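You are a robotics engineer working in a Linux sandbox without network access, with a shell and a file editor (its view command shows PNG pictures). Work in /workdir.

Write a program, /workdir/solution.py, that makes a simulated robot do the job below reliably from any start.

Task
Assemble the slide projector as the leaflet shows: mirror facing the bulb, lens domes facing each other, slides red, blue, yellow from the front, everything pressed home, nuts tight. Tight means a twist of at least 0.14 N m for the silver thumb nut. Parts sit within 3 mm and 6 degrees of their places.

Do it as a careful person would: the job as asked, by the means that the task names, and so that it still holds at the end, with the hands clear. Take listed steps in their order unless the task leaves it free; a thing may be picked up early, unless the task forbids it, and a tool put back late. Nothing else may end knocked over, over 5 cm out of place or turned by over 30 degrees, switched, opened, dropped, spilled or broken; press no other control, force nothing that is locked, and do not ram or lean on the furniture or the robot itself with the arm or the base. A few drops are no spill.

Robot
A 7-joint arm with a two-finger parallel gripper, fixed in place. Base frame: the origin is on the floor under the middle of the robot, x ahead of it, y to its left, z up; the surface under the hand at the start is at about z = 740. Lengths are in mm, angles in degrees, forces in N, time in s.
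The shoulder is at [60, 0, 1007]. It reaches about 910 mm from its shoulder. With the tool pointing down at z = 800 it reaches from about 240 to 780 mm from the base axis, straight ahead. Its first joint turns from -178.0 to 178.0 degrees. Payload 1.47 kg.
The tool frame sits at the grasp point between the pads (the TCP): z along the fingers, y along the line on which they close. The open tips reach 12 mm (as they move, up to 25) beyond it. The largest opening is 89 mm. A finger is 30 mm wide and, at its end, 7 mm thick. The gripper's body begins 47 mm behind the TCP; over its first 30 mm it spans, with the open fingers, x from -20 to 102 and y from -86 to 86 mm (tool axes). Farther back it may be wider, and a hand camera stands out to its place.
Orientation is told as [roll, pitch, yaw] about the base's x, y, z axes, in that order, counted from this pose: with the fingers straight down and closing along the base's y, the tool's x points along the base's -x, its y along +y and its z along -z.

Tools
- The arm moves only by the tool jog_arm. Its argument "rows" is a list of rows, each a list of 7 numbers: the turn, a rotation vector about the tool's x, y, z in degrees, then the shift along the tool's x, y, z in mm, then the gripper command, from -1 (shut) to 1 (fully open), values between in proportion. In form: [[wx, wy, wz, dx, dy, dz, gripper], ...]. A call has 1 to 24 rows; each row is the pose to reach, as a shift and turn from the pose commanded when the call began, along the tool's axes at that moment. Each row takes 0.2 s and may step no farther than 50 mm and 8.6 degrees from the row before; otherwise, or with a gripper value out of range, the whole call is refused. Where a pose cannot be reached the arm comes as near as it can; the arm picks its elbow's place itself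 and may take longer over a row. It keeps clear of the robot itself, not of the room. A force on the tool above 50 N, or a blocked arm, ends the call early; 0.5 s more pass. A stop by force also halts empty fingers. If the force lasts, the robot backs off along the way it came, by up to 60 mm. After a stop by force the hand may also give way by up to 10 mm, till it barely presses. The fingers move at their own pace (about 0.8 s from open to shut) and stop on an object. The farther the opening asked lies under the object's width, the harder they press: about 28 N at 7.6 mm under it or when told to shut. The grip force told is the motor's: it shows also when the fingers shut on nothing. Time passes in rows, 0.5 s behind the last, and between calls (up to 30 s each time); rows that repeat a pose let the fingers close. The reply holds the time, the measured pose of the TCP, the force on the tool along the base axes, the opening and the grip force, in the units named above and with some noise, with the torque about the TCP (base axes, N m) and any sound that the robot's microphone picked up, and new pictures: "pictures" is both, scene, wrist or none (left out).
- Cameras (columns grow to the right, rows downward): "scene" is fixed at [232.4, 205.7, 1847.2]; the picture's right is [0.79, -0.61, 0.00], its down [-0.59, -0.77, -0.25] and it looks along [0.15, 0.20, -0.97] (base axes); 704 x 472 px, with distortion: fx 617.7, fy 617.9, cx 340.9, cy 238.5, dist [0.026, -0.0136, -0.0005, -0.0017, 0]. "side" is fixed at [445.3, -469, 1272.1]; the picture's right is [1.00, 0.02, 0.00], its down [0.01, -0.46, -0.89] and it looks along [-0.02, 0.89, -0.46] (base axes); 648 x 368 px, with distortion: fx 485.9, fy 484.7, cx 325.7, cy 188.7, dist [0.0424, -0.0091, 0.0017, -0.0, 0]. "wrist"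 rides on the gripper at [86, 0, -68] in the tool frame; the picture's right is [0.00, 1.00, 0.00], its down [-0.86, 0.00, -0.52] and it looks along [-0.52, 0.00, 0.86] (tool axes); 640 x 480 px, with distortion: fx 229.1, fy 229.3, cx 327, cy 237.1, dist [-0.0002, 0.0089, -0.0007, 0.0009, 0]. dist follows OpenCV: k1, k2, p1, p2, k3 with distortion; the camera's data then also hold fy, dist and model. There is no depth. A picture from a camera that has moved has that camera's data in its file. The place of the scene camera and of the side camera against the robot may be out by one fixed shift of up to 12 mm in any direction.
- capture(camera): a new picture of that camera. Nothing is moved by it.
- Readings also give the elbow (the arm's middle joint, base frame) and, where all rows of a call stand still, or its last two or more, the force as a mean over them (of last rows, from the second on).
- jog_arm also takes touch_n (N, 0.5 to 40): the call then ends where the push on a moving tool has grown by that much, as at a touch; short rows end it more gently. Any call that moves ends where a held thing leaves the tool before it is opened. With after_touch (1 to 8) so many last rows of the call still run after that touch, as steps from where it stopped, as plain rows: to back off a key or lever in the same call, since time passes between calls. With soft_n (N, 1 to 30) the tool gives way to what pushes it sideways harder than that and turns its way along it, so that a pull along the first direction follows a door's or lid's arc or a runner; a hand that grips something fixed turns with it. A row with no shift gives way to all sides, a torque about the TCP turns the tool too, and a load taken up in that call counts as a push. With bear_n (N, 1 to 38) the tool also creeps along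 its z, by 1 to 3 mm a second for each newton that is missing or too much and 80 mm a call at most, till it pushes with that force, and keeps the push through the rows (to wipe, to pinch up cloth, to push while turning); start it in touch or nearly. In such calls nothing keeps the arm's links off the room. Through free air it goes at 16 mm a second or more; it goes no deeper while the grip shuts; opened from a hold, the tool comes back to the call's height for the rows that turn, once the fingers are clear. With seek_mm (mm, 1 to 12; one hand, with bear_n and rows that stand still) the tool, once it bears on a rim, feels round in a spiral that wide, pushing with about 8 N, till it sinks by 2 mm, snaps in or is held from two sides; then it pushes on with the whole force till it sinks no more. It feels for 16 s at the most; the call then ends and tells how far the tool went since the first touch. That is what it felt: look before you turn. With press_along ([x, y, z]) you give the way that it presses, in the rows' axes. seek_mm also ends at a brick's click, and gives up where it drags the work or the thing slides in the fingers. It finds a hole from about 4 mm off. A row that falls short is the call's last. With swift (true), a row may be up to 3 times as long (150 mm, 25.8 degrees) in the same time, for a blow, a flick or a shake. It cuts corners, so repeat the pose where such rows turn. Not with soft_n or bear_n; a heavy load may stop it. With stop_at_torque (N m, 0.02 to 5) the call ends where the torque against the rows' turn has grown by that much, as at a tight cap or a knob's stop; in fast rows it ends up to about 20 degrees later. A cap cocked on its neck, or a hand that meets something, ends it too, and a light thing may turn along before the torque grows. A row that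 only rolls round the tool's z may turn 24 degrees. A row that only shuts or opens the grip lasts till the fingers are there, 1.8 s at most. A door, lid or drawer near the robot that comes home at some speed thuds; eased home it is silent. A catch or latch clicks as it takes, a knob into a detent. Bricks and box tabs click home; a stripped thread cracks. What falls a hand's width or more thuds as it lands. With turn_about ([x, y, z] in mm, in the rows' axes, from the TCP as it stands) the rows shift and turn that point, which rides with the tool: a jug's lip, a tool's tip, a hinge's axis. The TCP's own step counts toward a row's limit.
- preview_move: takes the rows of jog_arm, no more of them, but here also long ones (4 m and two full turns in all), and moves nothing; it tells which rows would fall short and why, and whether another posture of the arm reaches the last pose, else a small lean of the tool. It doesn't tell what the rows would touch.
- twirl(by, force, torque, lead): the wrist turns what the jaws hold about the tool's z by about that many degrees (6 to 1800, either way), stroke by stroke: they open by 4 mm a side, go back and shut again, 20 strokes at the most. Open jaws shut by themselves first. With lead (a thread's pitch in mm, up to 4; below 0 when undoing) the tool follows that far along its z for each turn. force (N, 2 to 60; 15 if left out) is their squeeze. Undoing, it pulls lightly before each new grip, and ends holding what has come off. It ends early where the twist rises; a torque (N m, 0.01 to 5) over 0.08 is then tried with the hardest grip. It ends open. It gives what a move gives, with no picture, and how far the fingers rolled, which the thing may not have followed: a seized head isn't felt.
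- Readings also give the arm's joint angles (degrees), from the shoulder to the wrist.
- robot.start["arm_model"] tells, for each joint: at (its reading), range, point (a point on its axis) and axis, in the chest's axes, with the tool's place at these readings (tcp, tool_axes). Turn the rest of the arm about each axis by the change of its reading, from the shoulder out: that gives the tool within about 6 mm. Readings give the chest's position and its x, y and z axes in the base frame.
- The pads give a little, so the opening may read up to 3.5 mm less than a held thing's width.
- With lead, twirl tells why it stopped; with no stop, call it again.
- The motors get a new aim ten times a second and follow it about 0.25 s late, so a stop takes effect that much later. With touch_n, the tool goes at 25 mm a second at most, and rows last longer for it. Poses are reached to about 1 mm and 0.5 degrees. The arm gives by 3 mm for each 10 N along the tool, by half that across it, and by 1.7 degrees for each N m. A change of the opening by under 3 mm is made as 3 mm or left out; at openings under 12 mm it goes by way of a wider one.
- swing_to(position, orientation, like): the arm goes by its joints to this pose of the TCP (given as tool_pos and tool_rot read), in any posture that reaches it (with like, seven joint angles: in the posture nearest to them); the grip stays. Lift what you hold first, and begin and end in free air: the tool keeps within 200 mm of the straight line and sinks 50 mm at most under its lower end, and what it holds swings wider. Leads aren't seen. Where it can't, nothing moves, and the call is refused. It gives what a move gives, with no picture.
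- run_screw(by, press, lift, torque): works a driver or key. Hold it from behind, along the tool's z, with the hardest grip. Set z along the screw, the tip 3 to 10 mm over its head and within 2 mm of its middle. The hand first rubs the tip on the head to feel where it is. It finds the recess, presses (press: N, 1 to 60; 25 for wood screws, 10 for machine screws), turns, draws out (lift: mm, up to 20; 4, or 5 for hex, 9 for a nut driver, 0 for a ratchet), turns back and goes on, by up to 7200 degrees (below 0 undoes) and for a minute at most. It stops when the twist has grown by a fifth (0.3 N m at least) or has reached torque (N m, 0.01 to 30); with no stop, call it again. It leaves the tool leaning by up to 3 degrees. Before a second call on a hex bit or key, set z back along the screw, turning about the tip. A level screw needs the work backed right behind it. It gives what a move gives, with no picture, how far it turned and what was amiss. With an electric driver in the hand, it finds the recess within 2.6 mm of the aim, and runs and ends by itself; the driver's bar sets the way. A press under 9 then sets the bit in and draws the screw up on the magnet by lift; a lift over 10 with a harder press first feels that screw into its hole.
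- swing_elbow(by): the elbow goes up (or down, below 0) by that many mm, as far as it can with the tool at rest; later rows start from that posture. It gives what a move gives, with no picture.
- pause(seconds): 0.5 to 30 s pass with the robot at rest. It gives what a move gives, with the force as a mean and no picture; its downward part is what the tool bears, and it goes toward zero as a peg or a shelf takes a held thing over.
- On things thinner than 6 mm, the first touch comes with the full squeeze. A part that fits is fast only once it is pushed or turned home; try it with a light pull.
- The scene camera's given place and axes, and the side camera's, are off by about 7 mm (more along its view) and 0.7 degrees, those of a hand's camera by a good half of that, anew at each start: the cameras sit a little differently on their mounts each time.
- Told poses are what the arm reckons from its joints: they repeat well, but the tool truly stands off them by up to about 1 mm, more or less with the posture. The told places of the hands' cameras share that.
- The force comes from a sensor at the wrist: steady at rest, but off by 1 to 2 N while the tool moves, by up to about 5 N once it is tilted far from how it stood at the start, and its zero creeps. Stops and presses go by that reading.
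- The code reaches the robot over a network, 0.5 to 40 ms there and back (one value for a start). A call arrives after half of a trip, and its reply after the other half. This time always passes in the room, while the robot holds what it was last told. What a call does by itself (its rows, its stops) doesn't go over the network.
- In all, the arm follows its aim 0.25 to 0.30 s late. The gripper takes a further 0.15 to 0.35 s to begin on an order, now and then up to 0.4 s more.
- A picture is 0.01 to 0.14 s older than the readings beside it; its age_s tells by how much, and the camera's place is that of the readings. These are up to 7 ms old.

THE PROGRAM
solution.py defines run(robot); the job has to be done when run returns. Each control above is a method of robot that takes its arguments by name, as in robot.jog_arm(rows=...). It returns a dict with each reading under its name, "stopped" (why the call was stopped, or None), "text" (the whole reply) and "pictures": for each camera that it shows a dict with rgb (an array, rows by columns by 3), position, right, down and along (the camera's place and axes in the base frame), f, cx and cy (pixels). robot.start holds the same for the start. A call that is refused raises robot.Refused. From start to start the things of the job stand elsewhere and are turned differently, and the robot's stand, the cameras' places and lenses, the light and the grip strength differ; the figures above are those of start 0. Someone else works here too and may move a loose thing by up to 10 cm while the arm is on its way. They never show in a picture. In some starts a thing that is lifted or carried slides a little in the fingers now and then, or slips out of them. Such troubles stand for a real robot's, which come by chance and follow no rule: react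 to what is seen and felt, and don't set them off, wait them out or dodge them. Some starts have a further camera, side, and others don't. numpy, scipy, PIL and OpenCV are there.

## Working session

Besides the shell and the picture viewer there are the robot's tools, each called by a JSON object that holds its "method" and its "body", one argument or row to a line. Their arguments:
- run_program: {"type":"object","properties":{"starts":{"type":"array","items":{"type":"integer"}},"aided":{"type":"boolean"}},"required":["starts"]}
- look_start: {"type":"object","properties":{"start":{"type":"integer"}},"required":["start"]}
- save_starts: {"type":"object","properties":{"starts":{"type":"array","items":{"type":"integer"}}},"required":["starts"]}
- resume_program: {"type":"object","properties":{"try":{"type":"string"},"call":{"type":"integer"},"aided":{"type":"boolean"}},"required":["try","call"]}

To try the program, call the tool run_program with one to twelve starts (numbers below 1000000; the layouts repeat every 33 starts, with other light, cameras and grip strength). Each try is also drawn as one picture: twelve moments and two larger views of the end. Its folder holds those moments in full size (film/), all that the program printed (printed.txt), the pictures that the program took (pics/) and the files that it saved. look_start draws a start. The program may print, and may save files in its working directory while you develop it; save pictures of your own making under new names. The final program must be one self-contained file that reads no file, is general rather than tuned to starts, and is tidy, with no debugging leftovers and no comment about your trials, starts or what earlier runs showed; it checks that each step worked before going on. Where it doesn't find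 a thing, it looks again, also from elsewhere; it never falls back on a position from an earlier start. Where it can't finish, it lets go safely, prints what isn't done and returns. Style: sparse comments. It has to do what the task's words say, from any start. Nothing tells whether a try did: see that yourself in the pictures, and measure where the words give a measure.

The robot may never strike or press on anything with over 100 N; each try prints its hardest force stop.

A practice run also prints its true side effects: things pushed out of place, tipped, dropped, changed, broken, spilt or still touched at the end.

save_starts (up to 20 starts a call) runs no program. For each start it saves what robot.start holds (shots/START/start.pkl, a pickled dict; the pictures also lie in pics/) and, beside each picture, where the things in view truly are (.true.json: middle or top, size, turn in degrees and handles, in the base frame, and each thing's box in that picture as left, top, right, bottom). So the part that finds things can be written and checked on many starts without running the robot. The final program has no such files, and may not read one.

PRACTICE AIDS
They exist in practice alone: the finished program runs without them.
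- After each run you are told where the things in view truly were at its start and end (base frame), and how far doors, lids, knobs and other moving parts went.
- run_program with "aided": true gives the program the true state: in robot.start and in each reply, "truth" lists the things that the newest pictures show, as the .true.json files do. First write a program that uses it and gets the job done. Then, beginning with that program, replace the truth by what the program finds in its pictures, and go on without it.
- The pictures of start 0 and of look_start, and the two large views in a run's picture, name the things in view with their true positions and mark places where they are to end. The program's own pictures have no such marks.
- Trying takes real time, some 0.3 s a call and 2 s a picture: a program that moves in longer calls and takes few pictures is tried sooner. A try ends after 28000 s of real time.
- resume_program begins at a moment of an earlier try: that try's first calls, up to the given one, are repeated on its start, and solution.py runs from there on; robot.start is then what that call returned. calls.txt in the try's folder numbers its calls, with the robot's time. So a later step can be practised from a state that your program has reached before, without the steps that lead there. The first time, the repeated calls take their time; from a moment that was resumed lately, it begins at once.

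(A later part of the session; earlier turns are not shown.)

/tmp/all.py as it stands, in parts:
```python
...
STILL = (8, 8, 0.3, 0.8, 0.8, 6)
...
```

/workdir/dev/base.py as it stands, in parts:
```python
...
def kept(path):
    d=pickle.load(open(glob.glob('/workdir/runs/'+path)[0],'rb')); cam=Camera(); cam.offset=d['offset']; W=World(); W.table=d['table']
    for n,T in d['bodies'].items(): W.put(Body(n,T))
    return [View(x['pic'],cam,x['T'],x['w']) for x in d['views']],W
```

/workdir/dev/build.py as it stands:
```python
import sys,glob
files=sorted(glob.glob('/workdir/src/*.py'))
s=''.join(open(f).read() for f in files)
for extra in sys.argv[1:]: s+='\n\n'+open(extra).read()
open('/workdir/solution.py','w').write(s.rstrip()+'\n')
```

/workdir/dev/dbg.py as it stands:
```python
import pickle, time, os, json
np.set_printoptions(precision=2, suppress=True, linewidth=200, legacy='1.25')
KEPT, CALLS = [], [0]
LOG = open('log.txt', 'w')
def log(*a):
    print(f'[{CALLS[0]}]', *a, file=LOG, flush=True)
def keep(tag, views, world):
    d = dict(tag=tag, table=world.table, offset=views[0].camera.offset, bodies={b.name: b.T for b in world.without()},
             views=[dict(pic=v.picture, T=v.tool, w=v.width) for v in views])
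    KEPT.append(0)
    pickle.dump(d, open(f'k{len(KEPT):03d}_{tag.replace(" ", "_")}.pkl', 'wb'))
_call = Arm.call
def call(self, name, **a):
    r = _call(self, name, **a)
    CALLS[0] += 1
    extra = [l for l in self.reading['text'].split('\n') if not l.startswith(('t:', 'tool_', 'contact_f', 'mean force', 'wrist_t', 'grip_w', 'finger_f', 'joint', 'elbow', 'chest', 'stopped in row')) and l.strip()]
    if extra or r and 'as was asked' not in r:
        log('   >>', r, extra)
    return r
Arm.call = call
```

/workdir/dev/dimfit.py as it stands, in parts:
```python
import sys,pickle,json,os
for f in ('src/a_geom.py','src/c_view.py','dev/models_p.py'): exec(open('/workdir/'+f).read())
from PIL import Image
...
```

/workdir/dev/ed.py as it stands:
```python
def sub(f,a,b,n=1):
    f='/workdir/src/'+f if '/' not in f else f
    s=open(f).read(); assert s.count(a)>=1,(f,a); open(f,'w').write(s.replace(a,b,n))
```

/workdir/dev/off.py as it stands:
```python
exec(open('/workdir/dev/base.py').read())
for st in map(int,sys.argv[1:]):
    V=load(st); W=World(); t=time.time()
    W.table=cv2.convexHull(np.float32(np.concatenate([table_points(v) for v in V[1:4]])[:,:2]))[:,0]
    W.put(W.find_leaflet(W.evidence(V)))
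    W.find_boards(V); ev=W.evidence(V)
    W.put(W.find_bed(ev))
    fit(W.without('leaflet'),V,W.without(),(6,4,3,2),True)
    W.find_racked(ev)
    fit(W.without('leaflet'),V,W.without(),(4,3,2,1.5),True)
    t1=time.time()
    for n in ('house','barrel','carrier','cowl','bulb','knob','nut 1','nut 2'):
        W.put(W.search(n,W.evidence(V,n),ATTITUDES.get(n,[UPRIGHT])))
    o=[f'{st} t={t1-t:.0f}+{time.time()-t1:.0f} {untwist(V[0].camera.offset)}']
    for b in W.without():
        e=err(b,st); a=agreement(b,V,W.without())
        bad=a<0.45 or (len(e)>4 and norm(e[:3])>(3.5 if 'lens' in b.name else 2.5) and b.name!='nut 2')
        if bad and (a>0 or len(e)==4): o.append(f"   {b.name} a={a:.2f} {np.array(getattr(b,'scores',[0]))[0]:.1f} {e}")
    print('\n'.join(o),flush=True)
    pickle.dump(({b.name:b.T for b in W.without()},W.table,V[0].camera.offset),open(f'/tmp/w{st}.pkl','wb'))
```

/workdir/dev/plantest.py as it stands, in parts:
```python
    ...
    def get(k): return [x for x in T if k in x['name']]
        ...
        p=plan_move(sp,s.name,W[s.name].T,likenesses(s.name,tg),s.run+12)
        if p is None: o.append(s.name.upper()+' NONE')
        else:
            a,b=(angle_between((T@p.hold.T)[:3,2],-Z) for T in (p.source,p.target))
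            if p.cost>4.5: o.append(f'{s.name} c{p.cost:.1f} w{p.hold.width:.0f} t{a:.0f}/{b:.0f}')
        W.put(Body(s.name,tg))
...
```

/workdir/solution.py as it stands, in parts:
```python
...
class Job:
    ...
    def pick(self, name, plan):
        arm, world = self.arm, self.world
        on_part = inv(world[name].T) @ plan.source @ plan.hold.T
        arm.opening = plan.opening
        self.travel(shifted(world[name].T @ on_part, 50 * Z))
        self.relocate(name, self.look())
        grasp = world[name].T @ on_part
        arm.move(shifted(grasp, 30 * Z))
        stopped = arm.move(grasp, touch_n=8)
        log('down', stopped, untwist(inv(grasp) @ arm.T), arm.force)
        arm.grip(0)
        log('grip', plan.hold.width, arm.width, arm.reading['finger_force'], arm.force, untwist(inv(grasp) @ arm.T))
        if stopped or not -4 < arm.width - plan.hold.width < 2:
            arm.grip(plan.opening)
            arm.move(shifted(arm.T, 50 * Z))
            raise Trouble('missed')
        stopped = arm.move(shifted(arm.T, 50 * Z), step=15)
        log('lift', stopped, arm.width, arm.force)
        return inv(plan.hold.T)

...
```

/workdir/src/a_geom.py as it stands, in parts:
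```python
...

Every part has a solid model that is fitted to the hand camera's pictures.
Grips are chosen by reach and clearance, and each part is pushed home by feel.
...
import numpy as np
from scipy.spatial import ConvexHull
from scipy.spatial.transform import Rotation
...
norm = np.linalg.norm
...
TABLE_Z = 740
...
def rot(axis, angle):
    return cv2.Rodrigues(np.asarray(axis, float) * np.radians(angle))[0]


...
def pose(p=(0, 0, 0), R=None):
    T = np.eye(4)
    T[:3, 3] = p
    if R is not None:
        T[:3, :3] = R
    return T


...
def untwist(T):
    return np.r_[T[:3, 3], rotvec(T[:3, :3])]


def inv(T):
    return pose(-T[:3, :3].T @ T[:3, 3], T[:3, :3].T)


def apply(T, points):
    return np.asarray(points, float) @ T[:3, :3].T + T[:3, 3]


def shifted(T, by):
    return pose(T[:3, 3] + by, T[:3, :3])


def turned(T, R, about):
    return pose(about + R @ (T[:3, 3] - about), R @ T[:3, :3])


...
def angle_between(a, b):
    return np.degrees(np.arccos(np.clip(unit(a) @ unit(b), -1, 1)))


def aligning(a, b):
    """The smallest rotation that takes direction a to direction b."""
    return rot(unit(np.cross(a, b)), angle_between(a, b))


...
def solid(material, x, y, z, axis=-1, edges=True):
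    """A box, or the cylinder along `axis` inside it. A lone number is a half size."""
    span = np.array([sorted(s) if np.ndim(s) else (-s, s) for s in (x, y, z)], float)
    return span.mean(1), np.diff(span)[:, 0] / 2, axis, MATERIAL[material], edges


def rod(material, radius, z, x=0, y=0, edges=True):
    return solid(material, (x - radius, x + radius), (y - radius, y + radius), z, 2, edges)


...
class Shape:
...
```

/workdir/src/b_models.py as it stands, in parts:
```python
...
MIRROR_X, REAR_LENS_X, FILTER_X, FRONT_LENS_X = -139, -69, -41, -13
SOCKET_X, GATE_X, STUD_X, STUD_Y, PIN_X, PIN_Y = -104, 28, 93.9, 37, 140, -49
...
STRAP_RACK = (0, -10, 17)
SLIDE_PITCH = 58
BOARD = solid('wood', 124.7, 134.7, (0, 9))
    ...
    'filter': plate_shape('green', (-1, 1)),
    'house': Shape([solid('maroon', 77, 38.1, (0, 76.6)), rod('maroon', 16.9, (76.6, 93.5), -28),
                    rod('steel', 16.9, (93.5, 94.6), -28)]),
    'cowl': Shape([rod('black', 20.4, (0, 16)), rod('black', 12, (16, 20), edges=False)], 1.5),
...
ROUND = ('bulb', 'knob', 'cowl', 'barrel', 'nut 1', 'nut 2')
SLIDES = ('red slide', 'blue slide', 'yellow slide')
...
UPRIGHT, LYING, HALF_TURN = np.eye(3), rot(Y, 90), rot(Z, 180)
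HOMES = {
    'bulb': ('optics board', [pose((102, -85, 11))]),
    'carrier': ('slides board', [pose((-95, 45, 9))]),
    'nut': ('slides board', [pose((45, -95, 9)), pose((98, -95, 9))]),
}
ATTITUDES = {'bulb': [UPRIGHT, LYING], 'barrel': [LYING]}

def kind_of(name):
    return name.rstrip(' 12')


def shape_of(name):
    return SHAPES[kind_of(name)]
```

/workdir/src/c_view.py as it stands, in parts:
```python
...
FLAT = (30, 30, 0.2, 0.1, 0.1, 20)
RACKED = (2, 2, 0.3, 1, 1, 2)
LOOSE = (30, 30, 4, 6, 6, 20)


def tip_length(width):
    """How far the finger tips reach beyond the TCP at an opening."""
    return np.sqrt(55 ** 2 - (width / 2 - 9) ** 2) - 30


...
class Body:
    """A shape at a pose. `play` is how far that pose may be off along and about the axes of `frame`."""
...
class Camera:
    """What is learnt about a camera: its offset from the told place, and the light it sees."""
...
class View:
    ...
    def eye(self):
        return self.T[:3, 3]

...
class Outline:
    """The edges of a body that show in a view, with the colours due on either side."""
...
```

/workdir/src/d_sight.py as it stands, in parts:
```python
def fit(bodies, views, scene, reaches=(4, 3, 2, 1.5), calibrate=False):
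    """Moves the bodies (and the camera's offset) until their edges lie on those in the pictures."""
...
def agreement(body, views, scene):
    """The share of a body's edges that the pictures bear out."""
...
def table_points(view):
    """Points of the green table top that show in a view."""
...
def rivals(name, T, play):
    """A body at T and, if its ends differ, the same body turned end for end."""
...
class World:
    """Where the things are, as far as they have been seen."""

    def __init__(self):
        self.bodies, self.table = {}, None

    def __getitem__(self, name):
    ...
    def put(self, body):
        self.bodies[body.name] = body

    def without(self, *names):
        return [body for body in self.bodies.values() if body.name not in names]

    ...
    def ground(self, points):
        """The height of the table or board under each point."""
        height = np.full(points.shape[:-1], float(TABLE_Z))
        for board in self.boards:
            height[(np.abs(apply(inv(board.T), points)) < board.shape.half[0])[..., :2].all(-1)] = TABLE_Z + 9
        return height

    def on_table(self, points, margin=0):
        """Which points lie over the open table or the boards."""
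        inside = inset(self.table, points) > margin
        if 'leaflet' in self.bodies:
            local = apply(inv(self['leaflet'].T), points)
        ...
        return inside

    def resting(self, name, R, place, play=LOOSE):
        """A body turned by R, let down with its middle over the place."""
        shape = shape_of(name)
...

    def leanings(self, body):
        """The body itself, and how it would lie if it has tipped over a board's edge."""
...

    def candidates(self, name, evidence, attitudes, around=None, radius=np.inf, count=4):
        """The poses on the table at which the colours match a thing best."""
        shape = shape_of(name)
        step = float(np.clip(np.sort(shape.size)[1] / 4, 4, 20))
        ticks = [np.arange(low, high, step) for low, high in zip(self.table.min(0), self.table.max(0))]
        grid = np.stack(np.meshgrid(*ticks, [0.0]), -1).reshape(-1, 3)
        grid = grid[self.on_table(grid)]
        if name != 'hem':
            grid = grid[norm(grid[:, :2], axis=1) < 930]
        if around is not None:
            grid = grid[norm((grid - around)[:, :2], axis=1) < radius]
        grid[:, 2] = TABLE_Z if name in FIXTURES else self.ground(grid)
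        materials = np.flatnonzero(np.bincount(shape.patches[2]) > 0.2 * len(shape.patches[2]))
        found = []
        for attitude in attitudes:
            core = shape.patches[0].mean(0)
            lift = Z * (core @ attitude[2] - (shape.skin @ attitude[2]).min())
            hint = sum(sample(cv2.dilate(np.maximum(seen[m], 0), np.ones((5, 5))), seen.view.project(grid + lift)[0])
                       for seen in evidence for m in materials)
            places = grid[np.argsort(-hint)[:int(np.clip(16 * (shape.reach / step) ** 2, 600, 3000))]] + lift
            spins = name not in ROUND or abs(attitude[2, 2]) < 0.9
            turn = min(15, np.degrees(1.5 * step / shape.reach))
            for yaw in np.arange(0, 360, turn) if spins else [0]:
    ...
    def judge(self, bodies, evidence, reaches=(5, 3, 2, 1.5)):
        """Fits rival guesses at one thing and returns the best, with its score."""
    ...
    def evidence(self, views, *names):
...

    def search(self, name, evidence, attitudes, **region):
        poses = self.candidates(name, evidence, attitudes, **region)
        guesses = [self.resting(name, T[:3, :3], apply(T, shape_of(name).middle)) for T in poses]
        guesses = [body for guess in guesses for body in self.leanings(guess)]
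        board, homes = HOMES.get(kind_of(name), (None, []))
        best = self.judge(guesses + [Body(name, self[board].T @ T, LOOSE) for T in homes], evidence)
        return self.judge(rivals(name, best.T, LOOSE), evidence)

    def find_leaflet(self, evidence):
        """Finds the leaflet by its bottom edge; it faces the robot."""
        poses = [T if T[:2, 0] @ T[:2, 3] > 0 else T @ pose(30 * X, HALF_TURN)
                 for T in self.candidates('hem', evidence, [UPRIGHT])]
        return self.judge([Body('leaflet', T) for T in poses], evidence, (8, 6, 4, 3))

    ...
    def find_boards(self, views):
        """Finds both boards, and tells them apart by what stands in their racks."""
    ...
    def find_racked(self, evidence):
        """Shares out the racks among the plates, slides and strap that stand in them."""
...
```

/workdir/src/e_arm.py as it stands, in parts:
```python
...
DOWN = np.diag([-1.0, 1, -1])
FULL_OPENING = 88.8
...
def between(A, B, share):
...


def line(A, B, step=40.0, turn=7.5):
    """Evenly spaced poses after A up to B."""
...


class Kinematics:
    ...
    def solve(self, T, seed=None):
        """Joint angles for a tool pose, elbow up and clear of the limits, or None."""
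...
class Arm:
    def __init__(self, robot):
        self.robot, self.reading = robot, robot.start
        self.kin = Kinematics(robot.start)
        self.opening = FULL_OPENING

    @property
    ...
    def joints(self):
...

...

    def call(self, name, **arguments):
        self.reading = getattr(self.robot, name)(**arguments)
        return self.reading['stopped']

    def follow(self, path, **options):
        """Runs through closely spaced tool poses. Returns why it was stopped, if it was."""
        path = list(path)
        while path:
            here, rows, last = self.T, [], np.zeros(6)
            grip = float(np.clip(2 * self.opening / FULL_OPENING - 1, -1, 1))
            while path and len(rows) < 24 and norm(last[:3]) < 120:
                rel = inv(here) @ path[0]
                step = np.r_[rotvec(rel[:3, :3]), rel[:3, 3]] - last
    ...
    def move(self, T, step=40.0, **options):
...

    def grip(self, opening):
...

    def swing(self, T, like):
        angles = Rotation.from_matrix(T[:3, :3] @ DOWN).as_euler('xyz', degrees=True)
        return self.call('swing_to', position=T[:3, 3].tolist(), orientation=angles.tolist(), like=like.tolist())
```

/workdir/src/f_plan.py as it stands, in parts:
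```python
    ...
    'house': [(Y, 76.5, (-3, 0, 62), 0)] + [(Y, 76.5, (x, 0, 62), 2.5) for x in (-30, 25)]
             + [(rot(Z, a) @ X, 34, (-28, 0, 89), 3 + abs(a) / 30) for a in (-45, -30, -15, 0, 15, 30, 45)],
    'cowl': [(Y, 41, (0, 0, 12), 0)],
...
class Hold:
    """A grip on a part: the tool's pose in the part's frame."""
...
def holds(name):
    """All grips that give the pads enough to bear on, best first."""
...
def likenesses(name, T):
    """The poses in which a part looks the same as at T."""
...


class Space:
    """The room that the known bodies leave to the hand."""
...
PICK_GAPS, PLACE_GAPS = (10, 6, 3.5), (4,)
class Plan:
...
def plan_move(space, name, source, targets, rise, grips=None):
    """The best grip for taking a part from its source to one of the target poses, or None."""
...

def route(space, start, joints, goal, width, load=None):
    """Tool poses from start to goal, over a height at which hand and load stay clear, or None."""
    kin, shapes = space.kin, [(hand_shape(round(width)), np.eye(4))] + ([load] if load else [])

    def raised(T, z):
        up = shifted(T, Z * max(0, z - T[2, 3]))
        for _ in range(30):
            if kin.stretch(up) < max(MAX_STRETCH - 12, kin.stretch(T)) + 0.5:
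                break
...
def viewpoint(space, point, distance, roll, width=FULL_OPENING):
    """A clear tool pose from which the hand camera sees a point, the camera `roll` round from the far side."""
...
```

View /tmp/m.png

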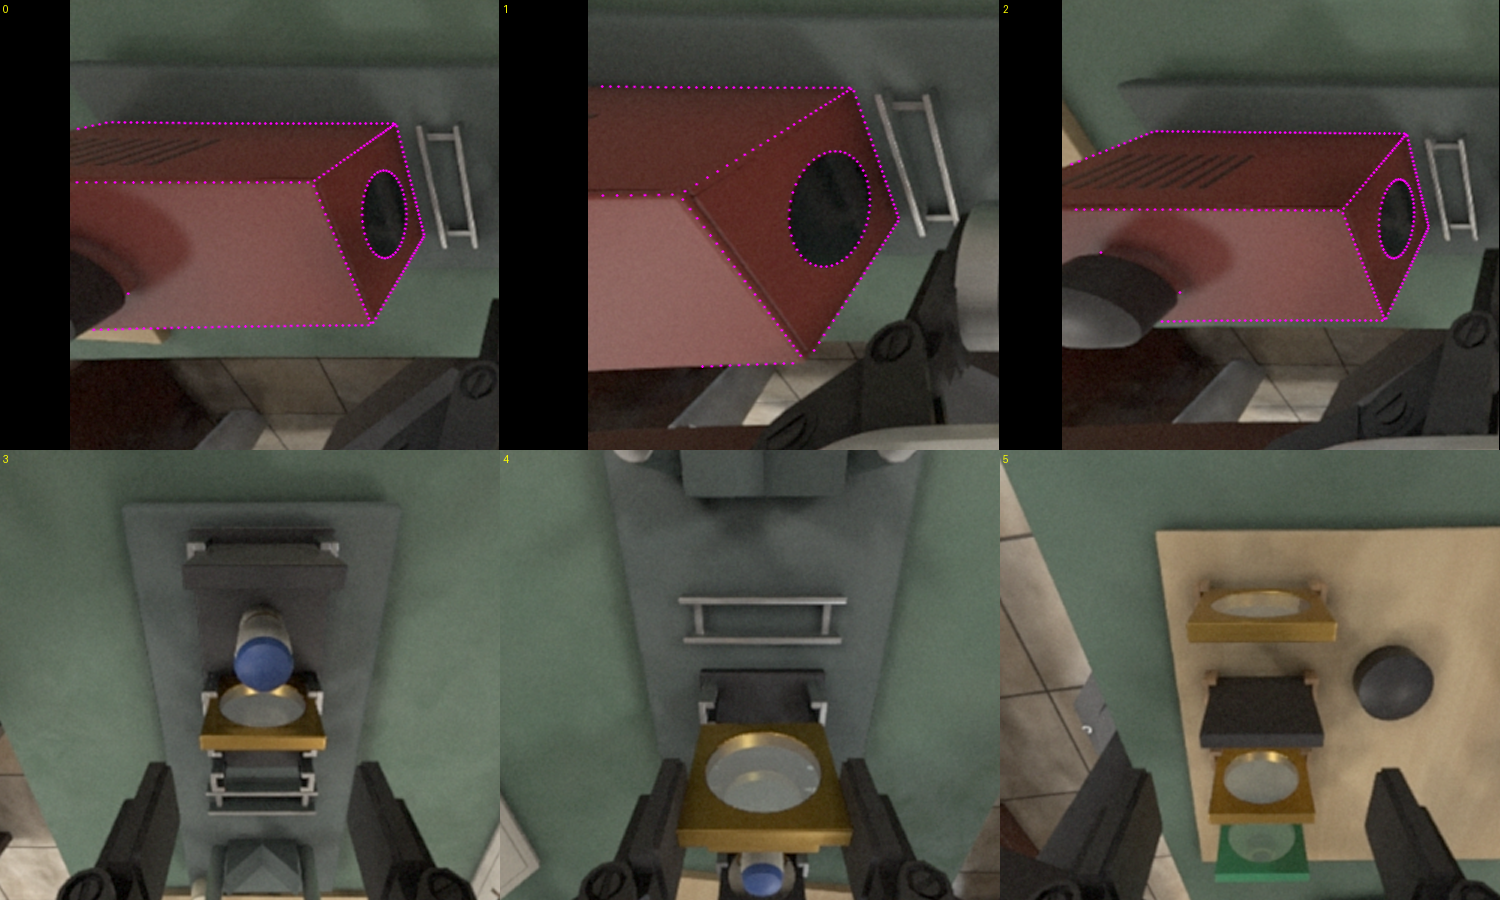

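```bash
cd /workdir; python3 - <<'E'
exec(open('/workdir/dev/ed.py').read())
sub('b_models.py',"""Shape([solid('maroon', 77, 38.1, (0, 76.6)), rod('maroon', 16.9, (76.6, 93.5), -28),
                    rod('steel', 16.9, (93.5, 94.6), -28)]),""","""Shape([solid('maroon', 77, 38.1, (0, 76.7)), rod('maroon', 16.8, (76.7, 93.5), CHIMNEY_X),
                    rod('steel', 16.8, (93.5, 94.6), CHIMNEY_X), solid('black', (77, 77.1), 23, (12.7, 58.7), 0)]),""")
sub('b_models.py',"SLIDE_PITCH = 58","SLIDE_PITCH, CHIMNEY_X = 58, -28.2")
sub('f_plan.py',"(-28, 0, 89)","(CHIMNEY_X, 0, 89)")
sub('b_models.py',"""ATTITUDES = {'bulb': [UPRIGHT, LYING], 'barrel': [LYING]}""","""USUAL = {'bulb': [UPRIGHT, LYING], 'barrel': [LYING]}
FALLEN = {'barrel': [UPRIGHT, rot(Y, 180)], 'house': [rot(X, 90), rot(X, -90)], 'bulb': [], 'strap': [LYING],
          'mirror': [LYING, LYING.T], 'lens': [LYING, LYING.T], 'cowl': [LYING, rot(Y, 180)]}""")
sub('b_models.py',"""def shape_of(name):""","""def attitudes(name, fallen=False):
    \"\"\"The ways in which a part may rest.\"\"\"
    return USUAL.get(name, [UPRIGHT]) + (FALLEN.get(kind_of(name), [LYING]) if fallen else [])


def shape_of(name):""")
sub('c_view.py',"RACKED = (2, 2, 0.3, 1, 1, 2)\n","RACKED = (2, 2, 0.3, 1, 1, 2)\nSTILL = (8, 8, 0.3, 0.8, 0.8, 6)\n")
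s=open('/workdir/src/d_sight.py').read()
a=s.index('    def search('); b=s.index('    def find_leaflet')
s=s[:a]+'''    def search(self, name, evidence, fallen=False, **region):
        """The best match for a loose part, resting flat unless the pictures say otherwise."""
        ways = attitudes(name, fallen)
        poses = self.candidates(name, evidence, ways, count=3 + len(ways), **region)
        guesses = [self.resting(name, T[:3, :3], apply(T, shape_of(name).middle)) for T in poses]
        guesses = [body for guess in guesses for body in self.leanings(guess)]
        board, homes = HOMES.get(kind_of(name), (None, []))
        homes = [Body(name, self[board].T @ T, STILL) for T in homes]
        free = self.judge(rivals(name, self.judge(guesses + homes, evidence).T, LOOSE), evidence)
        up = max((R[2] for R in ways), key=lambda up: up @ free.T[2, :3])
        level = self.resting(name, free.T[:3, :3] @ aligning(up, free.T[2, :3]), free.middle, STILL)
        level = self.judge([level] + [body for body in homes if norm(body.middle - free.middle) < 6], evidence)
        return level if level.score > free.score - 0.05 and norm(level.middle - free.middle) < 5 else free

'''+s[b:]
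s=s.replace('''    def candidates(self, name, evidence, attitudes, around=None''','''    def candidates(self, name, evidence, ways, around=None''').replace("for attitude in attitudes:","for attitude in ways:")
s=s.replace('''        self.bodies, self.table = {}, None
''','''        self.bodies, self.hosts, self.table = {}, {}, None
''').replace('''    def without(self, *names):''','''    def carry(self, body):
        """Updates a body, and with it everything that sits on it."""
        change = body.T @ inv(self[body.name].T)
        for name, host in self.hosts.items():
            if host == body.name:
                self.carry(Body(name, change @ self[name].T))
        self.put(body)

    def without(self, *names):''')
s=s.replace("""        if name != 'hem':
            grid = grid[norm(grid[:, :2], axis=1) < 930]
        if around is not None:
            grid = grid[norm((grid - around)[:, :2], axis=1) < radius]
""","""        grid = grid[norm((grid - around)[:, :2], axis=1) < radius]
""").replace("around=None, radius=np.inf, count=4","around=0, radius=930, count=4").replace("self.candidates('hem', evidence, [UPRIGHT])","self.candidates('hem', evidence, [UPRIGHT], radius=np.inf)")
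open('/workdir/src/d_sight.py','w').write(s)

sub('e_arm.py','''    def call(self, name, **arguments):
        self.reading = getattr(self.robot, name)(**arguments)
        return self.reading['stopped']

    def follow(self, path, **options):
        """Runs through closely spaced tool poses. Returns why it was stopped, if it was."""
        path = list(path)
        while path:
            here, rows, last = self.T, [], np.zeros(6)
''','''    def call(self, name, **arguments):
        self.reading = getattr(self.robot, name)(**arguments)
        self.snapped |= any(line.startswith('heard') and 'snap' in line for line in self.reading['text'].splitlines())
        return self.reading['stopped']

    def follow(self, path, origin=None, **options):
        """Runs through tool poses, reckoned from `origin` or the measured pose. Returns why it was stopped."""
        path = list(path)
        while path:
            here, origin = self.T if origin is None else origin, None
            rows, last = [], np.zeros(6)
''')
sub('e_arm.py',"        self.opening = FULL_OPENING\n","        self.opening, self.snapped = FULL_OPENING, False\n")
s=open('/workdir/src/e_arm.py').read()
s=s[:s.index('    def swing(')]+'''    def descend(self, goal, heights, touch):
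        """Sinks through the heights over a pose until a touch, averaging out the servo error on the first three."""
        origin = self.T
        for k, height in enumerate(heights[:3], 2):
            T = shifted(goal, height * Z)
            stopped = self.follow(line(origin, T, 5), origin, touch_n=touch)
            if stopped:
                return stopped
            origin = between(T, self.T, 1 / k)
        return self.follow([shifted(goal, height * Z) for height in heights[3:]], origin, touch_n=touch)

    def bear(self, force, **options):
        """Pushes straight down with a force."""
        return self.follow([self.T] * 6, bear_n=force, press_along=(-self.T[2, :3]).tolist(), **options)


'''
open('/workdir/src/e_arm.py','w').write(s)

sub('f_plan.py','''def route(''','''def parkings(space, name, near):
    """Open, level places within easy reach, nearest first; for each, the poses that a part may take there."""
    world, margin = space.world, shape_of(name).reach + 12
    grid = np.mgrid[-700:700:20, -700:700:20, :1].reshape(3, -1).T + space.kin.shoulder * (1, 1, 0)
    grid = grid[(np.abs(norm((grid - space.kin.shoulder)[:, :2], axis=1) - 490) < 150) & world.on_table(grid, margin)]
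    ring = np.array([margin * rot(Z, a)[0] for a in range(0, 360, 20)])
    grid = grid[(world.ground(grid[:, None] + ring) == world.ground(grid)[:, None]).all(1)]
    room = cKDTree(space.points[:, :2]).query(grid[:, :2])[0] - margin
    merit = np.minimum(room, 60) - 0.12 * norm((grid - near)[:, :2], axis=1)
    tried = []
    for i in np.argsort(-merit):
        if room[i] > 0 and len(tried) < 4 and all(norm(grid[i] - place) > 90 for place in tried):
            tried.append(grid[i])
            yield lambda R, place=grid[i]: [world.resting(name, rot(Z, a) @ R, place).T for a in range(0, 360, 30)]


def plan_detour(space, name, source, targets, rise, bound):
    """A move to a parking place from which the part can be taken to its target, or None."""
    ways = sorted(attitudes(name, True), key=lambda R: -R[2] @ source[2, :3])
    for parking in parkings(space, name, source[:3, 3]):
        for R in ways:
            best = None
            for T in parking(R)[:1 if name in ROUND and abs(R[2, 2]) > 0.9 else None]:
                first = plan_move(space, name, source, likenesses(name, T) if name in ROUND else [T], 20)
                second = first and (plan_move(space, name, T, targets, rise) if targets else Plan(0, *[None] * 4))
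                if second and second.cost + first.cost / 2 < bound:
                    best, bound = first, second.cost + first.cost / 2
            if best:
                return best
    return None


def route(''')
sub('a_geom.py','import ConvexHull','import ConvexHull, cKDTree')
E
cat > src/g_steps.py <<'E'
# ---------------------------------------------------------------- the leaflet's steps

class Step:
    """Where a part belongs on its host, how far it runs in after first meeting it, and the push it gets."""

    def __init__(self, name, host, place, R, run, push):
        self.name, self.host, self.seat, self.run, self.push = name, host, pose(place, R), run, push


STEPS = [
    Step('bulb', 'bed', (SOCKET_X, 0, 29.3), UPRIGHT, 10, 15),
    Step('knob', 'bed', (PIN_X, PIN_Y, 24), UPRIGHT, 11, 12),
    Step('mirror', 'bed', (MIRROR_X, 0, 25.6), UPRIGHT, 26.5, 15),
    Step('lens 1', 'bed', (REAR_LENS_X, 0, 25.6), UPRIGHT, 26.5, 15),
    Step('lens 2', 'bed', (FRONT_LENS_X, 0, 25.6), HALF_TURN, 26.5, 15),
    Step('filter', 'bed', (FILTER_X, 0, 25.6), UPRIGHT, 26.5, 15),
    Step('house', 'bed', (-76, 0, 19.7), UPRIGHT, 68, 15),
    Step('cowl', 'house', (CHIMNEY_X, 0, 86), UPRIGHT, 9, 12),
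    Step('barrel', 'bed', (102, 0, 55.8), LYING, 20, 12),
    Step('strap', 'bed', (STUD_X, 0, 77), UPRIGHT, 19, 10),
    Step('nut 1', 'bed', (STUD_X, STUD_Y, 90.3), UPRIGHT, 5.5, 5),
    Step('nut 2', 'bed', (STUD_X, -STUD_Y, 90.3), UPRIGHT, 5.5, 5),
    Step('carrier', 'bed', (GATE_X, 0, 19.8), UPRIGHT, 11.2, 18),
    Step('red slide', 'carrier', (0, -SLIDE_PITCH, 17.3), UPRIGHT, 26, 5),
    Step('blue slide', 'carrier', (0, 0, 17.3), UPRIGHT, 26, 10),
    Step('yellow slide', 'carrier', (0, SLIDE_PITCH, 17.3), UPRIGHT, 26, 5),
]
SNAP_FITS, NUTS = ('knob', 'cowl'), ('nut 1', 'nut 2')
SNAP_FORCE = 38
NUT_TORQUE, THREAD_PITCH, THREAD_RUN = 0.24, 0.8, 5.3


E
cat > src/h_job.py <<'E'
# ---------------------------------------------------------------- the job

class Trouble(Exception):
    pass


LOOSE_PARTS = ('house', 'barrel', 'carrier', 'cowl', 'bulb', 'knob') + NUTS
IN_HAND = (1.5, 0.25, 1.0, 0.5, 3, 0.5)
HOST_PLAY = {'bed': (2, 2, 0.2, 0.1, 0.1, 0.04), 'house': (2, 2, 0.3, 0.2, 0.2, 0.3),
             'carrier': (2, 2, 0.3, 0.2, 0.5, 0.3)}
CLOSE_REACHES = (8, 5, 3, 2, 1.5, 1.5)
HOVER = 50


class Job:
    def __init__(self, robot):
        self.arm, self.world, self.camera = Arm(robot), World(), Camera()
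        self.kin, self.faults = self.arm.kin, (Trouble, robot.Refused)
        self.held = self.grip = self.bearing = None
        self.lost, self.done = set(), []

    def space(self, *without):
        return Space(self.world, self.kin, *without)

    def check(self, stopped):
        if stopped:
            raise Trouble(stopped)

    def travel(self, goal):
        arm = self.arm
        load = self.held and (shape_of(self.held), self.grip)
        path = route(self.space(self.held), arm.T, arm.joints, goal, max(arm.width, arm.opening), load)
        if path is None:
            raise Trouble('no clear way for the hand')
        self.check(arm.follow(path))
        log('travel', len(path), untwist(inv(goal) @ arm.T), arm.joints.round())
        if norm(untwist(inv(goal) @ arm.T)) > 8:
            raise Trouble('the arm fell short')

    def rise(self, height=HOVER):
        return self.arm.move(shifted(self.arm.T, height * Z), step=15)

    # Looking

    def look(self):
        arm = self.arm
        arm.follow([arm.T], pictures='wrist')
        return View(arm.reading['pictures']['wrist'], self.camera, arm.T, arm.width)

    def look_at(self, point, distance, rolls):
        views = []
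        for roll in rolls:
            T = viewpoint(self.space(self.held), point, distance, roll)
            if T is not None:
                self.travel(T)
                views.append(self.look())
        return views

    def wide_views(self, turns=(-32, 0, 32)):
        views = []
        for turn in turns:
            outward = rot(Z, self.bearing + turn)
            self.travel(pose(self.kin.shoulder + outward @ (510, 0, 0), outward @ rot(Y, -35) @ HALF_TURN @ DOWN))
            views.append(self.look())
        return views

    def near_views(self, roll=80):
        places = sorted((body.middle for body in self.world.boards + [self.world['bed']]), key=self.kin.bearing)
        return [view for side, row in ((-roll, places[::-1]), (roll, places)) for x, y, _ in row
                for view in self.look_at(np.array([x, y, TABLE_Z + 20]), 170, [side])]

    def survey(self):
        """Finds the table and everything on it, and calibrates the hand camera on the way."""
        arm = self.arm
        points = table_points(View(arm.robot.start['pictures']['scene'], Camera()))
        self.bearing = self.kin.bearing(np.median(points[norm(points[:, :2], axis=1) < 900], 0))
        arm.move(pose(np.r_[arm.T[:2, 3], 1000], arm.T[:3, :3]))
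        views = self.wide_views()
        table = cv2.convexHull(np.float32(np.concatenate([table_points(view) for view in views])[:, :2]))[:, 0]
        for roll in (80, 50, 110):
            world = self.world = World(table)
            world.put(world.find_leaflet(world.evidence(views)))
            world.find_boards(views)
            world.put(world.find_bed(world.evidence(views)))
            world.put(world.search('house', world.evidence(views)))
            near = self.near_views(roll)
            views = views[:3] + near
            fit(world.without('leaflet'), views, world.without(), (8, 6, 4, 3), calibrate=True)
            world.find_racked(world.evidence(near))
            fit(world.without('leaflet'), views, world.without(), calibrate=True)
            log('fixtures', {b.name: round(agreement(b, views, world.without()), 2) for b in world.without()})
            if all(agreement(body, views, world.without()) > 0.3 for body in world.boards + [world['bed']]):
                break
            self.camera.offset = np.eye(4)
        else:
            raise Trouble('the bed and the boards were not found')
        for name in LOOSE_PARTS:
            world.put(world.search(name, world.evidence(views, name)))
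            log('found', name, np.array(world[name].scores), world[name].middle, angle_between(world[name].T[:3, 2], Z).round(1))
        fit(world.without('leaflet'), views, world.without(), (2, 1.5), calibrate=True)
        log('camera', untwist(self.camera.offset))
        keep('survey', views, world)

    def spot(self, name, views):
        """Measures a part where it is expected, and tells whether it is there."""
        world = self.world
        if not views:
            return False
        body = world.judge(rivals(name, world[name].T, STILL), world.evidence(views, name), CLOSE_REACHES)
        log('spot', name, body.change, np.array(body.scores))
        keep(name, views, world)
        if body.score < 0.45:
            return False
        world.put(body)
        return True

    def find(self, name):
        """Looks for a part around its last place, then all over the table."""
        world, place = self.world, self.world[name].middle
        place[2] = TABLE_Z + 20
        self.arm.opening = FULL_OPENING
        for roll, region in ((60, dict(around=place, radius=150)), (80, {}), (120, {})):
            views = self.look_at(place, 190, (-roll, roll)) if region else self.near_views(roll) + self.wide_views()
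            body = world.search(name, world.evidence(views, name), True, **region)
            log('find', name, np.array(body.scores), body.middle, body.T[2, :3])
            world.put(body)
            keep('find ' + name, views, world)
            close = self.look_at(body.middle, 80 + body.shape.reach, (-70, 70))
            world.put(world.search(name, world.evidence(close + views[:2], name), True, around=body.middle, radius=40))
            if self.spot(name, close):
                self.lost.discard(name)
                return
        raise Trouble('it was not found')

    def find_bed(self):
        world, place = self.world, self.world['bed'].middle
        views = self.look_at(place, 220, (-70, 70))
        rest = World(world.table, [body for body in world.without('bed', self.held) if body.name not in world.hosts])
        world.carry(rest.find_bed(rest.evidence(views), around=place, radius=140))
        log('find bed', world['bed'].middle - place, np.array(world['bed'].scores))

    # Handling

    def take(self, name, plan):
        """Picks a part up. Gives up, with the hand clear, if the part isn't where the plan has it."""
        arm, world = self.arm, self.world
        planned = world[name]
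        on_part = inv(planned.T) @ plan.source @ plan.hold.T
        log('take', name, round(plan.cost, 1), plan.hold.width, plan.opening, [round(angle_between((T @ plan.hold.T)[:3, 2], -Z)) for T in (plan.source, plan.target)])
        arm.opening = plan.opening
        self.travel(shifted(planned.T @ on_part, HOVER * Z))
        if not self.spot(name, [self.look()]):
            self.lost.add(name)
            return False
        if np.abs(untwist(inv(planned.T) @ world[name].T)).max() > 4:
            return False
        grasp = world[name].T @ on_part
        arm.descend(grasp, (35, 22, 12, 9, 6, 4, 2, 0), 6)
        log('down', untwist(inv(grasp) @ arm.T), arm.force)
        if arm.T[2, 3] - grasp[2, 3] < 3:
            arm.grip(0)
            log('grip', plan.hold.width, arm.width, arm.reading['finger_force'], arm.force, untwist(inv(grasp) @ arm.T))
            if -3.5 < arm.width - plan.hold.width < 2 and arm.width > 1:
                self.held, self.grip = name, inv(plan.hold.T)
                self.check(self.rise())
                return True
            arm.grip(plan.opening)
        self.rise()
        self.lost.add(name)
        return False

    def fetch(self, name, targets, rise):
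        """Takes a part with a grip that suits one of the targets, regripping or clearing the way if need be."""
        world, parked = self.world, False
        for _ in range(8):
            if name in self.lost:
                self.find(name)
            space = self.space(name)
            plan = plan_move(space, name, world[name].T, targets, rise)
            detour = None
            if plan is None or plan.cost > 8 and not parked:
                detour = plan_detour(space, name, world[name].T, targets, rise, plan.cost if plan else np.inf)
            if detour:
                parked = self.park(name, detour)
            elif plan is None:
                self.find(name)
                self.clear_way(name, targets, rise)
            elif self.take(name, plan):
                return plan
        raise Trouble('it could not be picked up')

    def clear_way(self, name, targets, rise):
        """Moves aside a loose neighbour that keeps the hand from a part."""
        world = self.world

        def possible(*without):
            space, T = self.space(name, *without), world[name].T
            return plan_move(space, name, T, targets, rise) or plan_detour(space, name, T, targets, rise, np.inf)

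        near = [other for other in LOOSE_PARTS if other != name and other not in self.done
                and norm(world[other].middle - world[name].middle) < 110 + world[other].shape.reach]
        for other in sorted(near, key=lambda n: norm(world[n].middle - world[name].middle)) if not possible() else []:
            plan = possible(other) and plan_detour(self.space(other), other, world[other].T, [], 0, np.inf)
            if plan:
                self.park(other, plan)
                return

    def park(self, name, plan):
        """Moves a part to a free place, and tells whether it did."""
        log('park', name, plan.target[:3, 3])
        if not self.take(name, plan):
            return False
        self.set_down(plan.target)
        return True

    def set_down(self, target):
        arm = self.arm
        self.travel(shifted(target, 25 * Z) @ inv(self.grip))
        self.measure_grip(self.look())
        stopped = arm.descend(target @ inv(self.grip), (18, 13, 9, *np.arange(7, -6, -1.5)), 3.5)
        self.check(stopped and 'left the tool' in stopped and stopped)
        self.release(target)

    def release(self, T):
        """Opens the fingers on a part that now rests at T, and lifts the hand off."""
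        arm = self.arm
        self.world.put(Body(self.held, T))
        self.held = None
        arm.grip(min(arm.width + 2 * PLACE_GAPS[0], FULL_OPENING))
        self.rise()

    def measure_grip(self, view):
        """Finds how the part sits between the fingers, allowing for its having slid or swung."""
        world, name = self.world, self.held
        T, pads = view.tool @ self.grip, apply(view.tool, (0, 0, tip_length(view.width) - 8))
        guesses = [T] + [shifted(T, -drop * Z) for drop in (4, 8)]
        guesses += [turned(T, rot(view.tool[:3, 1], angle), pads) for angle in (-18, -9, 9, 18)]
        bodies = [Body(name, guess, IN_HAND, view.tool) for guess in guesses]
        scores = []
        for body in bodies:
            fit([body], [view], world.without(name), (6, 4, 3, 2, 1.5, 1.5))
            scores.append(agreement(body, [view], world.without(name)) + 0.1 * (body is bodies[0]))
        world.put(bodies[np.argmax(scores)])
        log('in hand', untwist(inv(view.tool) @ world[name].T @ inv(self.grip)), np.array(scores))
        self.grip = inv(view.tool) @ world[name].T

    def aim(self, step, seat):
        """Hovers over the seat and measures part and host in one picture. Returns the tool's goal."""
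        world = self.world
        for _ in range(2):
            self.travel(shifted(world[step.host].T @ seat, (step.run + 12) * Z) @ inv(self.grip))
            view = self.look()
            self.measure_grip(view)
            T = world[step.host].T
            host = Body(step.host, T, HOST_PLAY[step.host], T @ pose(seat[:3, 3]))
            fit([host], [view], world.without(), (6, 4, 3, 2, 1.5, 1.5))
            match, count = agreement(host, [view], world.without()), len(Outline(host, view, world.without()).points)
            log('aim', host.change, round(match, 2), count)
            keep(step.name + ' aim', [view], world)
            if count < 60 or match > 0.14:
                if count >= 60:
                    world.carry(host)
                break
            self.find_bed()
        return world[step.host].T @ seat @ inv(self.grip)

    def insert(self, step, seat):
        """Lets the held part down into its seat by feel. Returns the tool's goal."""
        arm = self.arm
        heights = [step.run + 8, step.run + 5]
        while heights[-1] > -4:
            heights.append(heights[-1] - (4 if 7 < heights[-1] < step.run - 4 else 2.5 if heights[-1] > step.run + 3 else 1.5))
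        slack = 3 if step.name in SNAP_FITS else 1.8

        def seated():
            if 'left the tool' in (arm.reading['stopped'] or ''):
                raise Trouble('it slipped out of the fingers')
            log('depth', arm.T[:3, 3] - goal[:3, 3], arm.force)
            return arm.T[2, 3] - goal[2, 3] < slack

        for x, y in ((0, 0), (0, 0), (0.6, 0.6), (-0.6, -0.6), (0.6, -0.6), (-0.6, 0.6)):
            goal = shifted(self.aim(step, seat), (x, y, 0))
            arm.descend(goal, heights, 4)
            if not seated():
                arm.bear(5) if step.name in SLIDES else arm.bear(max(step.push, 8), seek_mm=3)
            if seated():
                arm.bear(step.push)
                log('pressed', arm.T[:3, 3] - goal[:3, 3], arm.force)
                arm.bear(1)
                return goal
            self.check(self.rise(goal[2, 3] + step.run + 12 - arm.T[2, 3]))
        raise Trouble('it does not go into its place')

    def press_home(self, name):
        """Pushes a snap fit down with the shut finger tips."""
        arm, body = self.arm, self.world[name]
        top = pose(apply(body.T, Z * body.shape.size[2]) + tip_length(0) * Z, aligning(arm.T[:3, 2], -Z) @ arm.T[:3, :3])
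        if self.kin.solve(top, arm.joints) is None:
            top = arm.T
            top[:3, 3] = apply(body.T, Z * (body.shape.size[2] + 15 * abs(top[2, 0]))) - tip_length(0) * top[:3, 2]
        arm.opening = 0
        self.travel(shifted(top, 25 * Z))
        arm.descend(top, (15, 10, 7, *np.arange(5, -5, -1.5)), 4)
        for force in (20, 30, SNAP_FORCE, SNAP_FORCE):
            if not arm.snapped:
                arm.bear(force)
                log('press', force, arm.T[:3, 3] - top[:3, 3], arm.force)
        arm.bear(3)
        height = arm.T[2, 3] - top[2, 3]
        log('top', height)
        self.rise(30)
        if not arm.snapped and height > 1.5:
            raise Trouble('it does not snap home')

    def tighten(self, goal):
        """Runs the nut in the hand down its stud until the twist holds."""
        arm = self.arm
        for _ in range(6):
            stopped = arm.call('twirl', by=1800, torque=NUT_TORQUE, lead=THREAD_PITCH)
            log('twirl', arm.T[:3, 3] - goal[:3, 3])
            if stopped and 'torque' in stopped:
                return
        raise Trouble('it does not get tight')

    def install(self, step):
        arm, world, name = self.arm, self.world, step.name
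        plan = self.fetch(name, likenesses(name, world[step.host].T @ step.seat), step.run + 12)
        arm.snapped = False
        goal = self.insert(step, inv(world[step.host].T) @ plan.target)
        seat = world[step.host].T @ step.seat
        trial(self, step, goal)
        if name in NUTS:
            self.held = None
            self.tighten(goal)
            self.held, seat = name, shifted(seat, -THREAD_RUN * Z)
        self.release(seat)
        if name in SNAP_FITS and not arm.snapped:
            self.press_home(name)
        self.verify(step)
        world.hosts[name] = step.host
        self.done.append(name)

    def verify(self, step):
        world, name = self.world, step.name
        view = self.look()
        body = Body(name, world[name].T, (2, 2, 1, 2, 2, 2))
        fit([body], [view], world.without(), (5, 3, 2, 1.5))
        log('verify', body.change, round(agreement(body, [view], world.without()), 2))
        keep(name + ' set', [view], world)

    def recover(self):
        """Gets the hand empty and clear after trouble."""
        arm, name = self.arm, self.held
        if name:
            self.lost.add(name)
            self.world.put(Body(name, arm.T @ self.grip))
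            width = arm.width
            arm.grip(0)
            if arm.width > max(1, width - 2):
                self.rise()
                space = self.space(name)
                T = arm.T @ self.grip
                poses = [P for parking in parkings(space, name, T[:3, 3]) for R in attitudes(name, True) for P in parking(R)]
                target = space.best(Hold(inv(self.grip), arm.width, 0), poses, 25, PLACE_GAPS)[1]
                if target is not None:
                    self.set_down(target)
                    return
            self.held = None
        self.rise()

    def work(self, steps=STEPS):
        for step in steps:
            log('==', step.name)
            mark(self, step)
            for attempt in range(5):
                try:
                    self.install(step)
                    break
                except self.faults as trouble:
                    log('TROUBLE', trouble)
                    self.recover()
                    if attempt == 4:
                        raise Trouble(f'{step.name}: {trouble}')

    def withdraw(self):
        self.arm.opening = FULL_OPENING
        self.wide_views([0])


def run(robot):
    job = Job(robot)
    try:
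        job.survey()
        job.work()
    except job.faults as trouble:
        print('Stopped:', trouble)
    job.withdraw()
    missing = [step.name for step in STEPS if step.name not in job.done]
    print('Not done: ' + ', '.join(missing) if missing else 'The projector is assembled.')
E
python3 - <<'E'
exec(open('/workdir/dev/ed.py').read())
sub('d_sight.py','''    def __init__(self):
        self.bodies, self.hosts, self.table = {}, {}, None
''','''    def __init__(self, table, bodies=()):
        self.table, self.bodies, self.hosts = table, {body.name: body for body in bodies}, {}
''')
sub('/workdir/dev/base.py',"W=World(); W.table=d['table']","W=World(d['table'])")
sub('/workdir/dev/off.py',"W=World()","W=World(None)")
sub('/workdir/dev/off.py',"W.evidence(V,n),ATTITUDES.get(n,[UPRIGHT])","W.evidence(V,n)")
sub('/workdir/dev/plantest.py',"W=World()","W=World(None)")
E
cat >> dev/dbg.py <<'E'
def trial(job, step, goal):
    pass
def mark(job, step):
    w = job.world
    pickle.dump(dict(call=CALLS[0], table=w.table, hosts=w.hosts, bodies={b.name: b.T for b in w.without()}, offset=job.camera.offset,
                     bearing=job.bearing, done=job.done, lost=job.lost, opening=job.arm.opening), open(f'state_{step.name.replace(" ", "_")}.pkl', 'wb'))
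def resume(path, only=None):
    def survey(job):
        d = pickle.load(open('/workdir/runs/' + path, 'rb'))
        job.world = World(d['table'], [Body(n, T) for n, T in d['bodies'].items()])
        job.world.hosts, job.camera.offset, job.bearing, job.done, job.lost = d['hosts'], d['offset'], d['bearing'], d['done'], d['lost']
        job.arm.opening = d['opening']; CALLS[0] = d['call']
        STEPS[:] = [s for s in STEPS if s.name not in job.done][:only]
    Job.survey = survey
E
cat > dev/x1.py <<'E'
def trial(job, step, goal):
    arm = job.arm
    if step.name in NUTS + SNAP_FITS: return
    T = arm.T; f0 = arm.force
    arm.follow([shifted(T, h * Z) for h in (1, 2, 3, 3, 3, 3)])
    log('PULL', arm.T[:3, 3] - T[:3, 3], arm.force - f0)
    arm.follow([shifted(T, h * Z) for h in (2, 1, 0)]); arm.bear(step.push); arm.bear(2)
    if step.name == 'bulb':
        for a in (40, -80, 40):
            T = arm.T; t0 = np.array(arm.reading['wrist_torque'])
            st = arm.follow(line(T, turned(T, rot(Z, a), T[:3, 3]), turn=3), stop_at_torque=0.08)
            log('TWIST', a, st, np.array(arm.reading['wrist_torque']) - t0, arm.T[:3, 3] - goal[:3, 3])
E
python3 dev/build.py dev/dbg.py dev/x1.py
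```

```text
(no output)
```

{"method": "run_program", "body": {
  "starts": [1]
}}

```text
start 1: the program crashed; ended at 0 s after 0 calls; force stops 0; side effects: none; picture: runs/013_start1/film.png
truly, at the start (base frame, mm): projector bed middle [346.0, 476.0, 788.0], turned 61.0 degrees; black-framed mirror middle [57.0, 642.0, 779.0], turned -47.0 degrees; condenser lens middle [25.0, 676.0, 779.0], turned -47.0 degrees; condenser lens middle [93.0, 603.0, 779.0], turned -47.0 degrees; green heat filter middle [125.0, 569.0, 779.0], turned -47.0 degrees; red lamp house middle [109.0, 818.0, 796.0], turned -67.0 degrees; cream slide carrier middle [587.0, 329.0, 770.0], turned -48.0 degrees; red glass slide middle [511.0, 212.0, 774.0], turned -48.0 degrees; blue glass slide middle [538.0, 182.0, 774.0], turned -48.0 degrees; yellow glass slide middle [484.0, 241.0, 774.0], turned -48.0 degrees; black lens barrel middle [771.0, 358.0, 764.0], turned 177.0 degrees; brass strap middle [611.0, 222.0, 761.0], turned -48.0 degrees; projector bulb middle [157.0, 535.0, 780.0], turned -47.0 degrees; black chimney cowl middle [126.0, 486.0, 756.0], turned 161.0 degrees; cream tilt knob middle [795.0, 223.0, 758.0], turned 106.0 degrees; silver thumb nut middle [578.0, 131.0, 755.0], turned -48.0 degrees
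truly, at the end (base frame, mm): projector bed middle [346.0, 476.0, 788.0], turned 61.0 degrees; black-framed mirror middle [57.0, 642.0, 779.0], turned -47.0 degrees; condenser lens middle [25.0, 676.0, 779.0], turned -47.0 degrees; condenser lens middle [93.0, 603.0, 779.0], turned -47.0 degrees; green heat filter middle [125.0, 569.0, 779.0], turned -47.0 degrees; red lamp house middle [109.0, 818.0, 796.0], turned -67.0 degrees; cream slide carrier middle [587.0, 329.0, 770.0], turned -48.0 degrees; red glass slide middle [511.0, 212.0, 774.0], turned -48.0 degrees; blue glass slide middle [538.0, 182.0, 774.0], turned -48.0 degrees; yellow glass slide middle [484.0, 241.0, 774.0], turned -48.0 degrees; black lens barrel middle [771.0, 358.0, 764.0], turned 177.0 degrees; brass strap middle [611.0, 222.0, 761.0], turned -48.0 degrees; projector bulb middle [157.0, 535.0, 780.0], turned -47.0 degrees; black chimney cowl middle [126.0, 486.0, 756.0], turned 161.0 degrees; cream tilt knob middle [795.0, 223.0, 758.0], turned 106.0 degrees; silver thumb nut middle [578.0, 131.0, 755.0], turned -48.0 degrees
Traceback (most recent call last):
  File "solution.py", line 1749, in run
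    job = Job(robot)
  File "solution.py", line 1375, in __init__
    self.arm, self.world, self.camera = Arm(robot), World(), Camera()
                                                    ~~~~~^^
TypeError: World.__init__() missing 1 required positional argument: 'table'
```

```bash
cd /workdir; sed -i 's/Arm(robot), World(), Camera()/Arm(robot), World(None), Camera()/' src/h_job.py; python3 - <<'E'
exec(open('/workdir/dev/ed.py').read())
sub('/workdir/dev/plantest.py',"""        if p is None: o.append(s.name.upper()+' NONE')
""","""        if p is None or p.cost>8:
            t1=time.time(); d=plan_detour(sp,s.name,W[s.name].T,likenesses(s.name,tg),s.run+12,p.cost if p else np.inf)
            o.append(f"{s.name.upper()} direct {p and round(p.cost,1)} detour {d and (round(d.cost,1),d.hold.width,[round(angle_between((T@d.hold.T)[:3,2],-Z)) for T in (d.source,d.target)])} {time.time()-t1:.0f}s")
""")
sub('/workdir/dev/plantest.py',"p.cost>4.5","p.cost>6.5")
E
python3 dev/build.py dev/dbg.py dev/x1.py; export OMP_NUM_THREADS=1 OPENBLAS_NUM_THREADS=1; (timeout 560 python3 dev/plantest.py $(seq 0 2 32) > /tmp/1.txt 2>&1 & timeout 560 python3 dev/plantest.py $(seq 1 2 32) > /tmp/2.txt 2>&1; wait); cat /tmp/1.txt /tmp/2.txt | sed 's/np.float64//g'
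```

```text
0 38s HOUSE direct None detour ((11.9), 34, [28, 30]) 5s
2 30s LENS 1 direct None detour ((5.2), 7.8, [15, 15]) 5s, HOUSE direct None detour ((8.8), 76.5, [30, 30]) 5s, BARREL direct 8.4 detour ((7.2), 68, [45, 0]) 13s
4 9s 
6 39s BULB direct 10.3 detour ((10.3), 23.4, [45, 45]) 31s
8 7s 
10 13s HOUSE direct 8.3 detour ((7.0), 76.5, [30, 30]) 6s
12 41s BULB direct 9.1 detour ((9.1), 23.4, [45, 45]) 32s
14 8s 
16 9s 
18 9s 
20 40s BULB direct 10.1 detour ((10.1), 23.4, [30, 60]) 32s, knob c7.4 w28 t20/45
22 8s house c6.6 w76 t27/30
24 13s HOUSE direct 15.5 detour ((9.5), 34, [30, 30]) 5s
26 83s BULB direct 15.0 detour ((5.6), 23.4, [0, 0]) 67s, HOUSE direct 9.8 detour ((9.8), 34, [30, 30]) 6s
28 9s 
30 137s BULB direct 10.2 detour None 129s
32 8s 
1 50s HOUSE direct 8.6 detour ((7.9), 76.5, [27, 30]) 5s, BARREL direct 10.9 detour ((3.8), 50.5, [21, 15]) 11s
3 7s house c7.3 w34 t15/15
5 9s 
7 26s knob c7.5 w28 t30/30, HOUSE direct 8.1 detour ((8.1), 76.5, [27, 30]) 6s, BARREL direct None detour ((11.4), 50.5, [47, 45]) 13s
9 9s house c7.2 w76 t30/30
11 40s BULB direct 9.8 detour ((9.7), 23.4, [45, 45]) 27s, HOUSE direct 10.5 detour ((8.6), 76.5, [30, 30]) 6s, cowl c6.6 w41 t30/30
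13 100s BULB direct None detour ((8.9), 23.4, [33, 15]) 90s
15 8s 
17 8s 
19 69s BULB direct 9.9 detour ((9.9), 23.4, [45, 45]) 61s
21 8s 
23 8s 
25 10s 
27 14s HOUSE direct None detour ((8.5), 76.5, [29, 30]) 6s
29 9s 
31 42s BULB direct 9.7 detour ((9.7), 23.4, [45, 45]) 33s, knob c6.9 w28 t17/45
```

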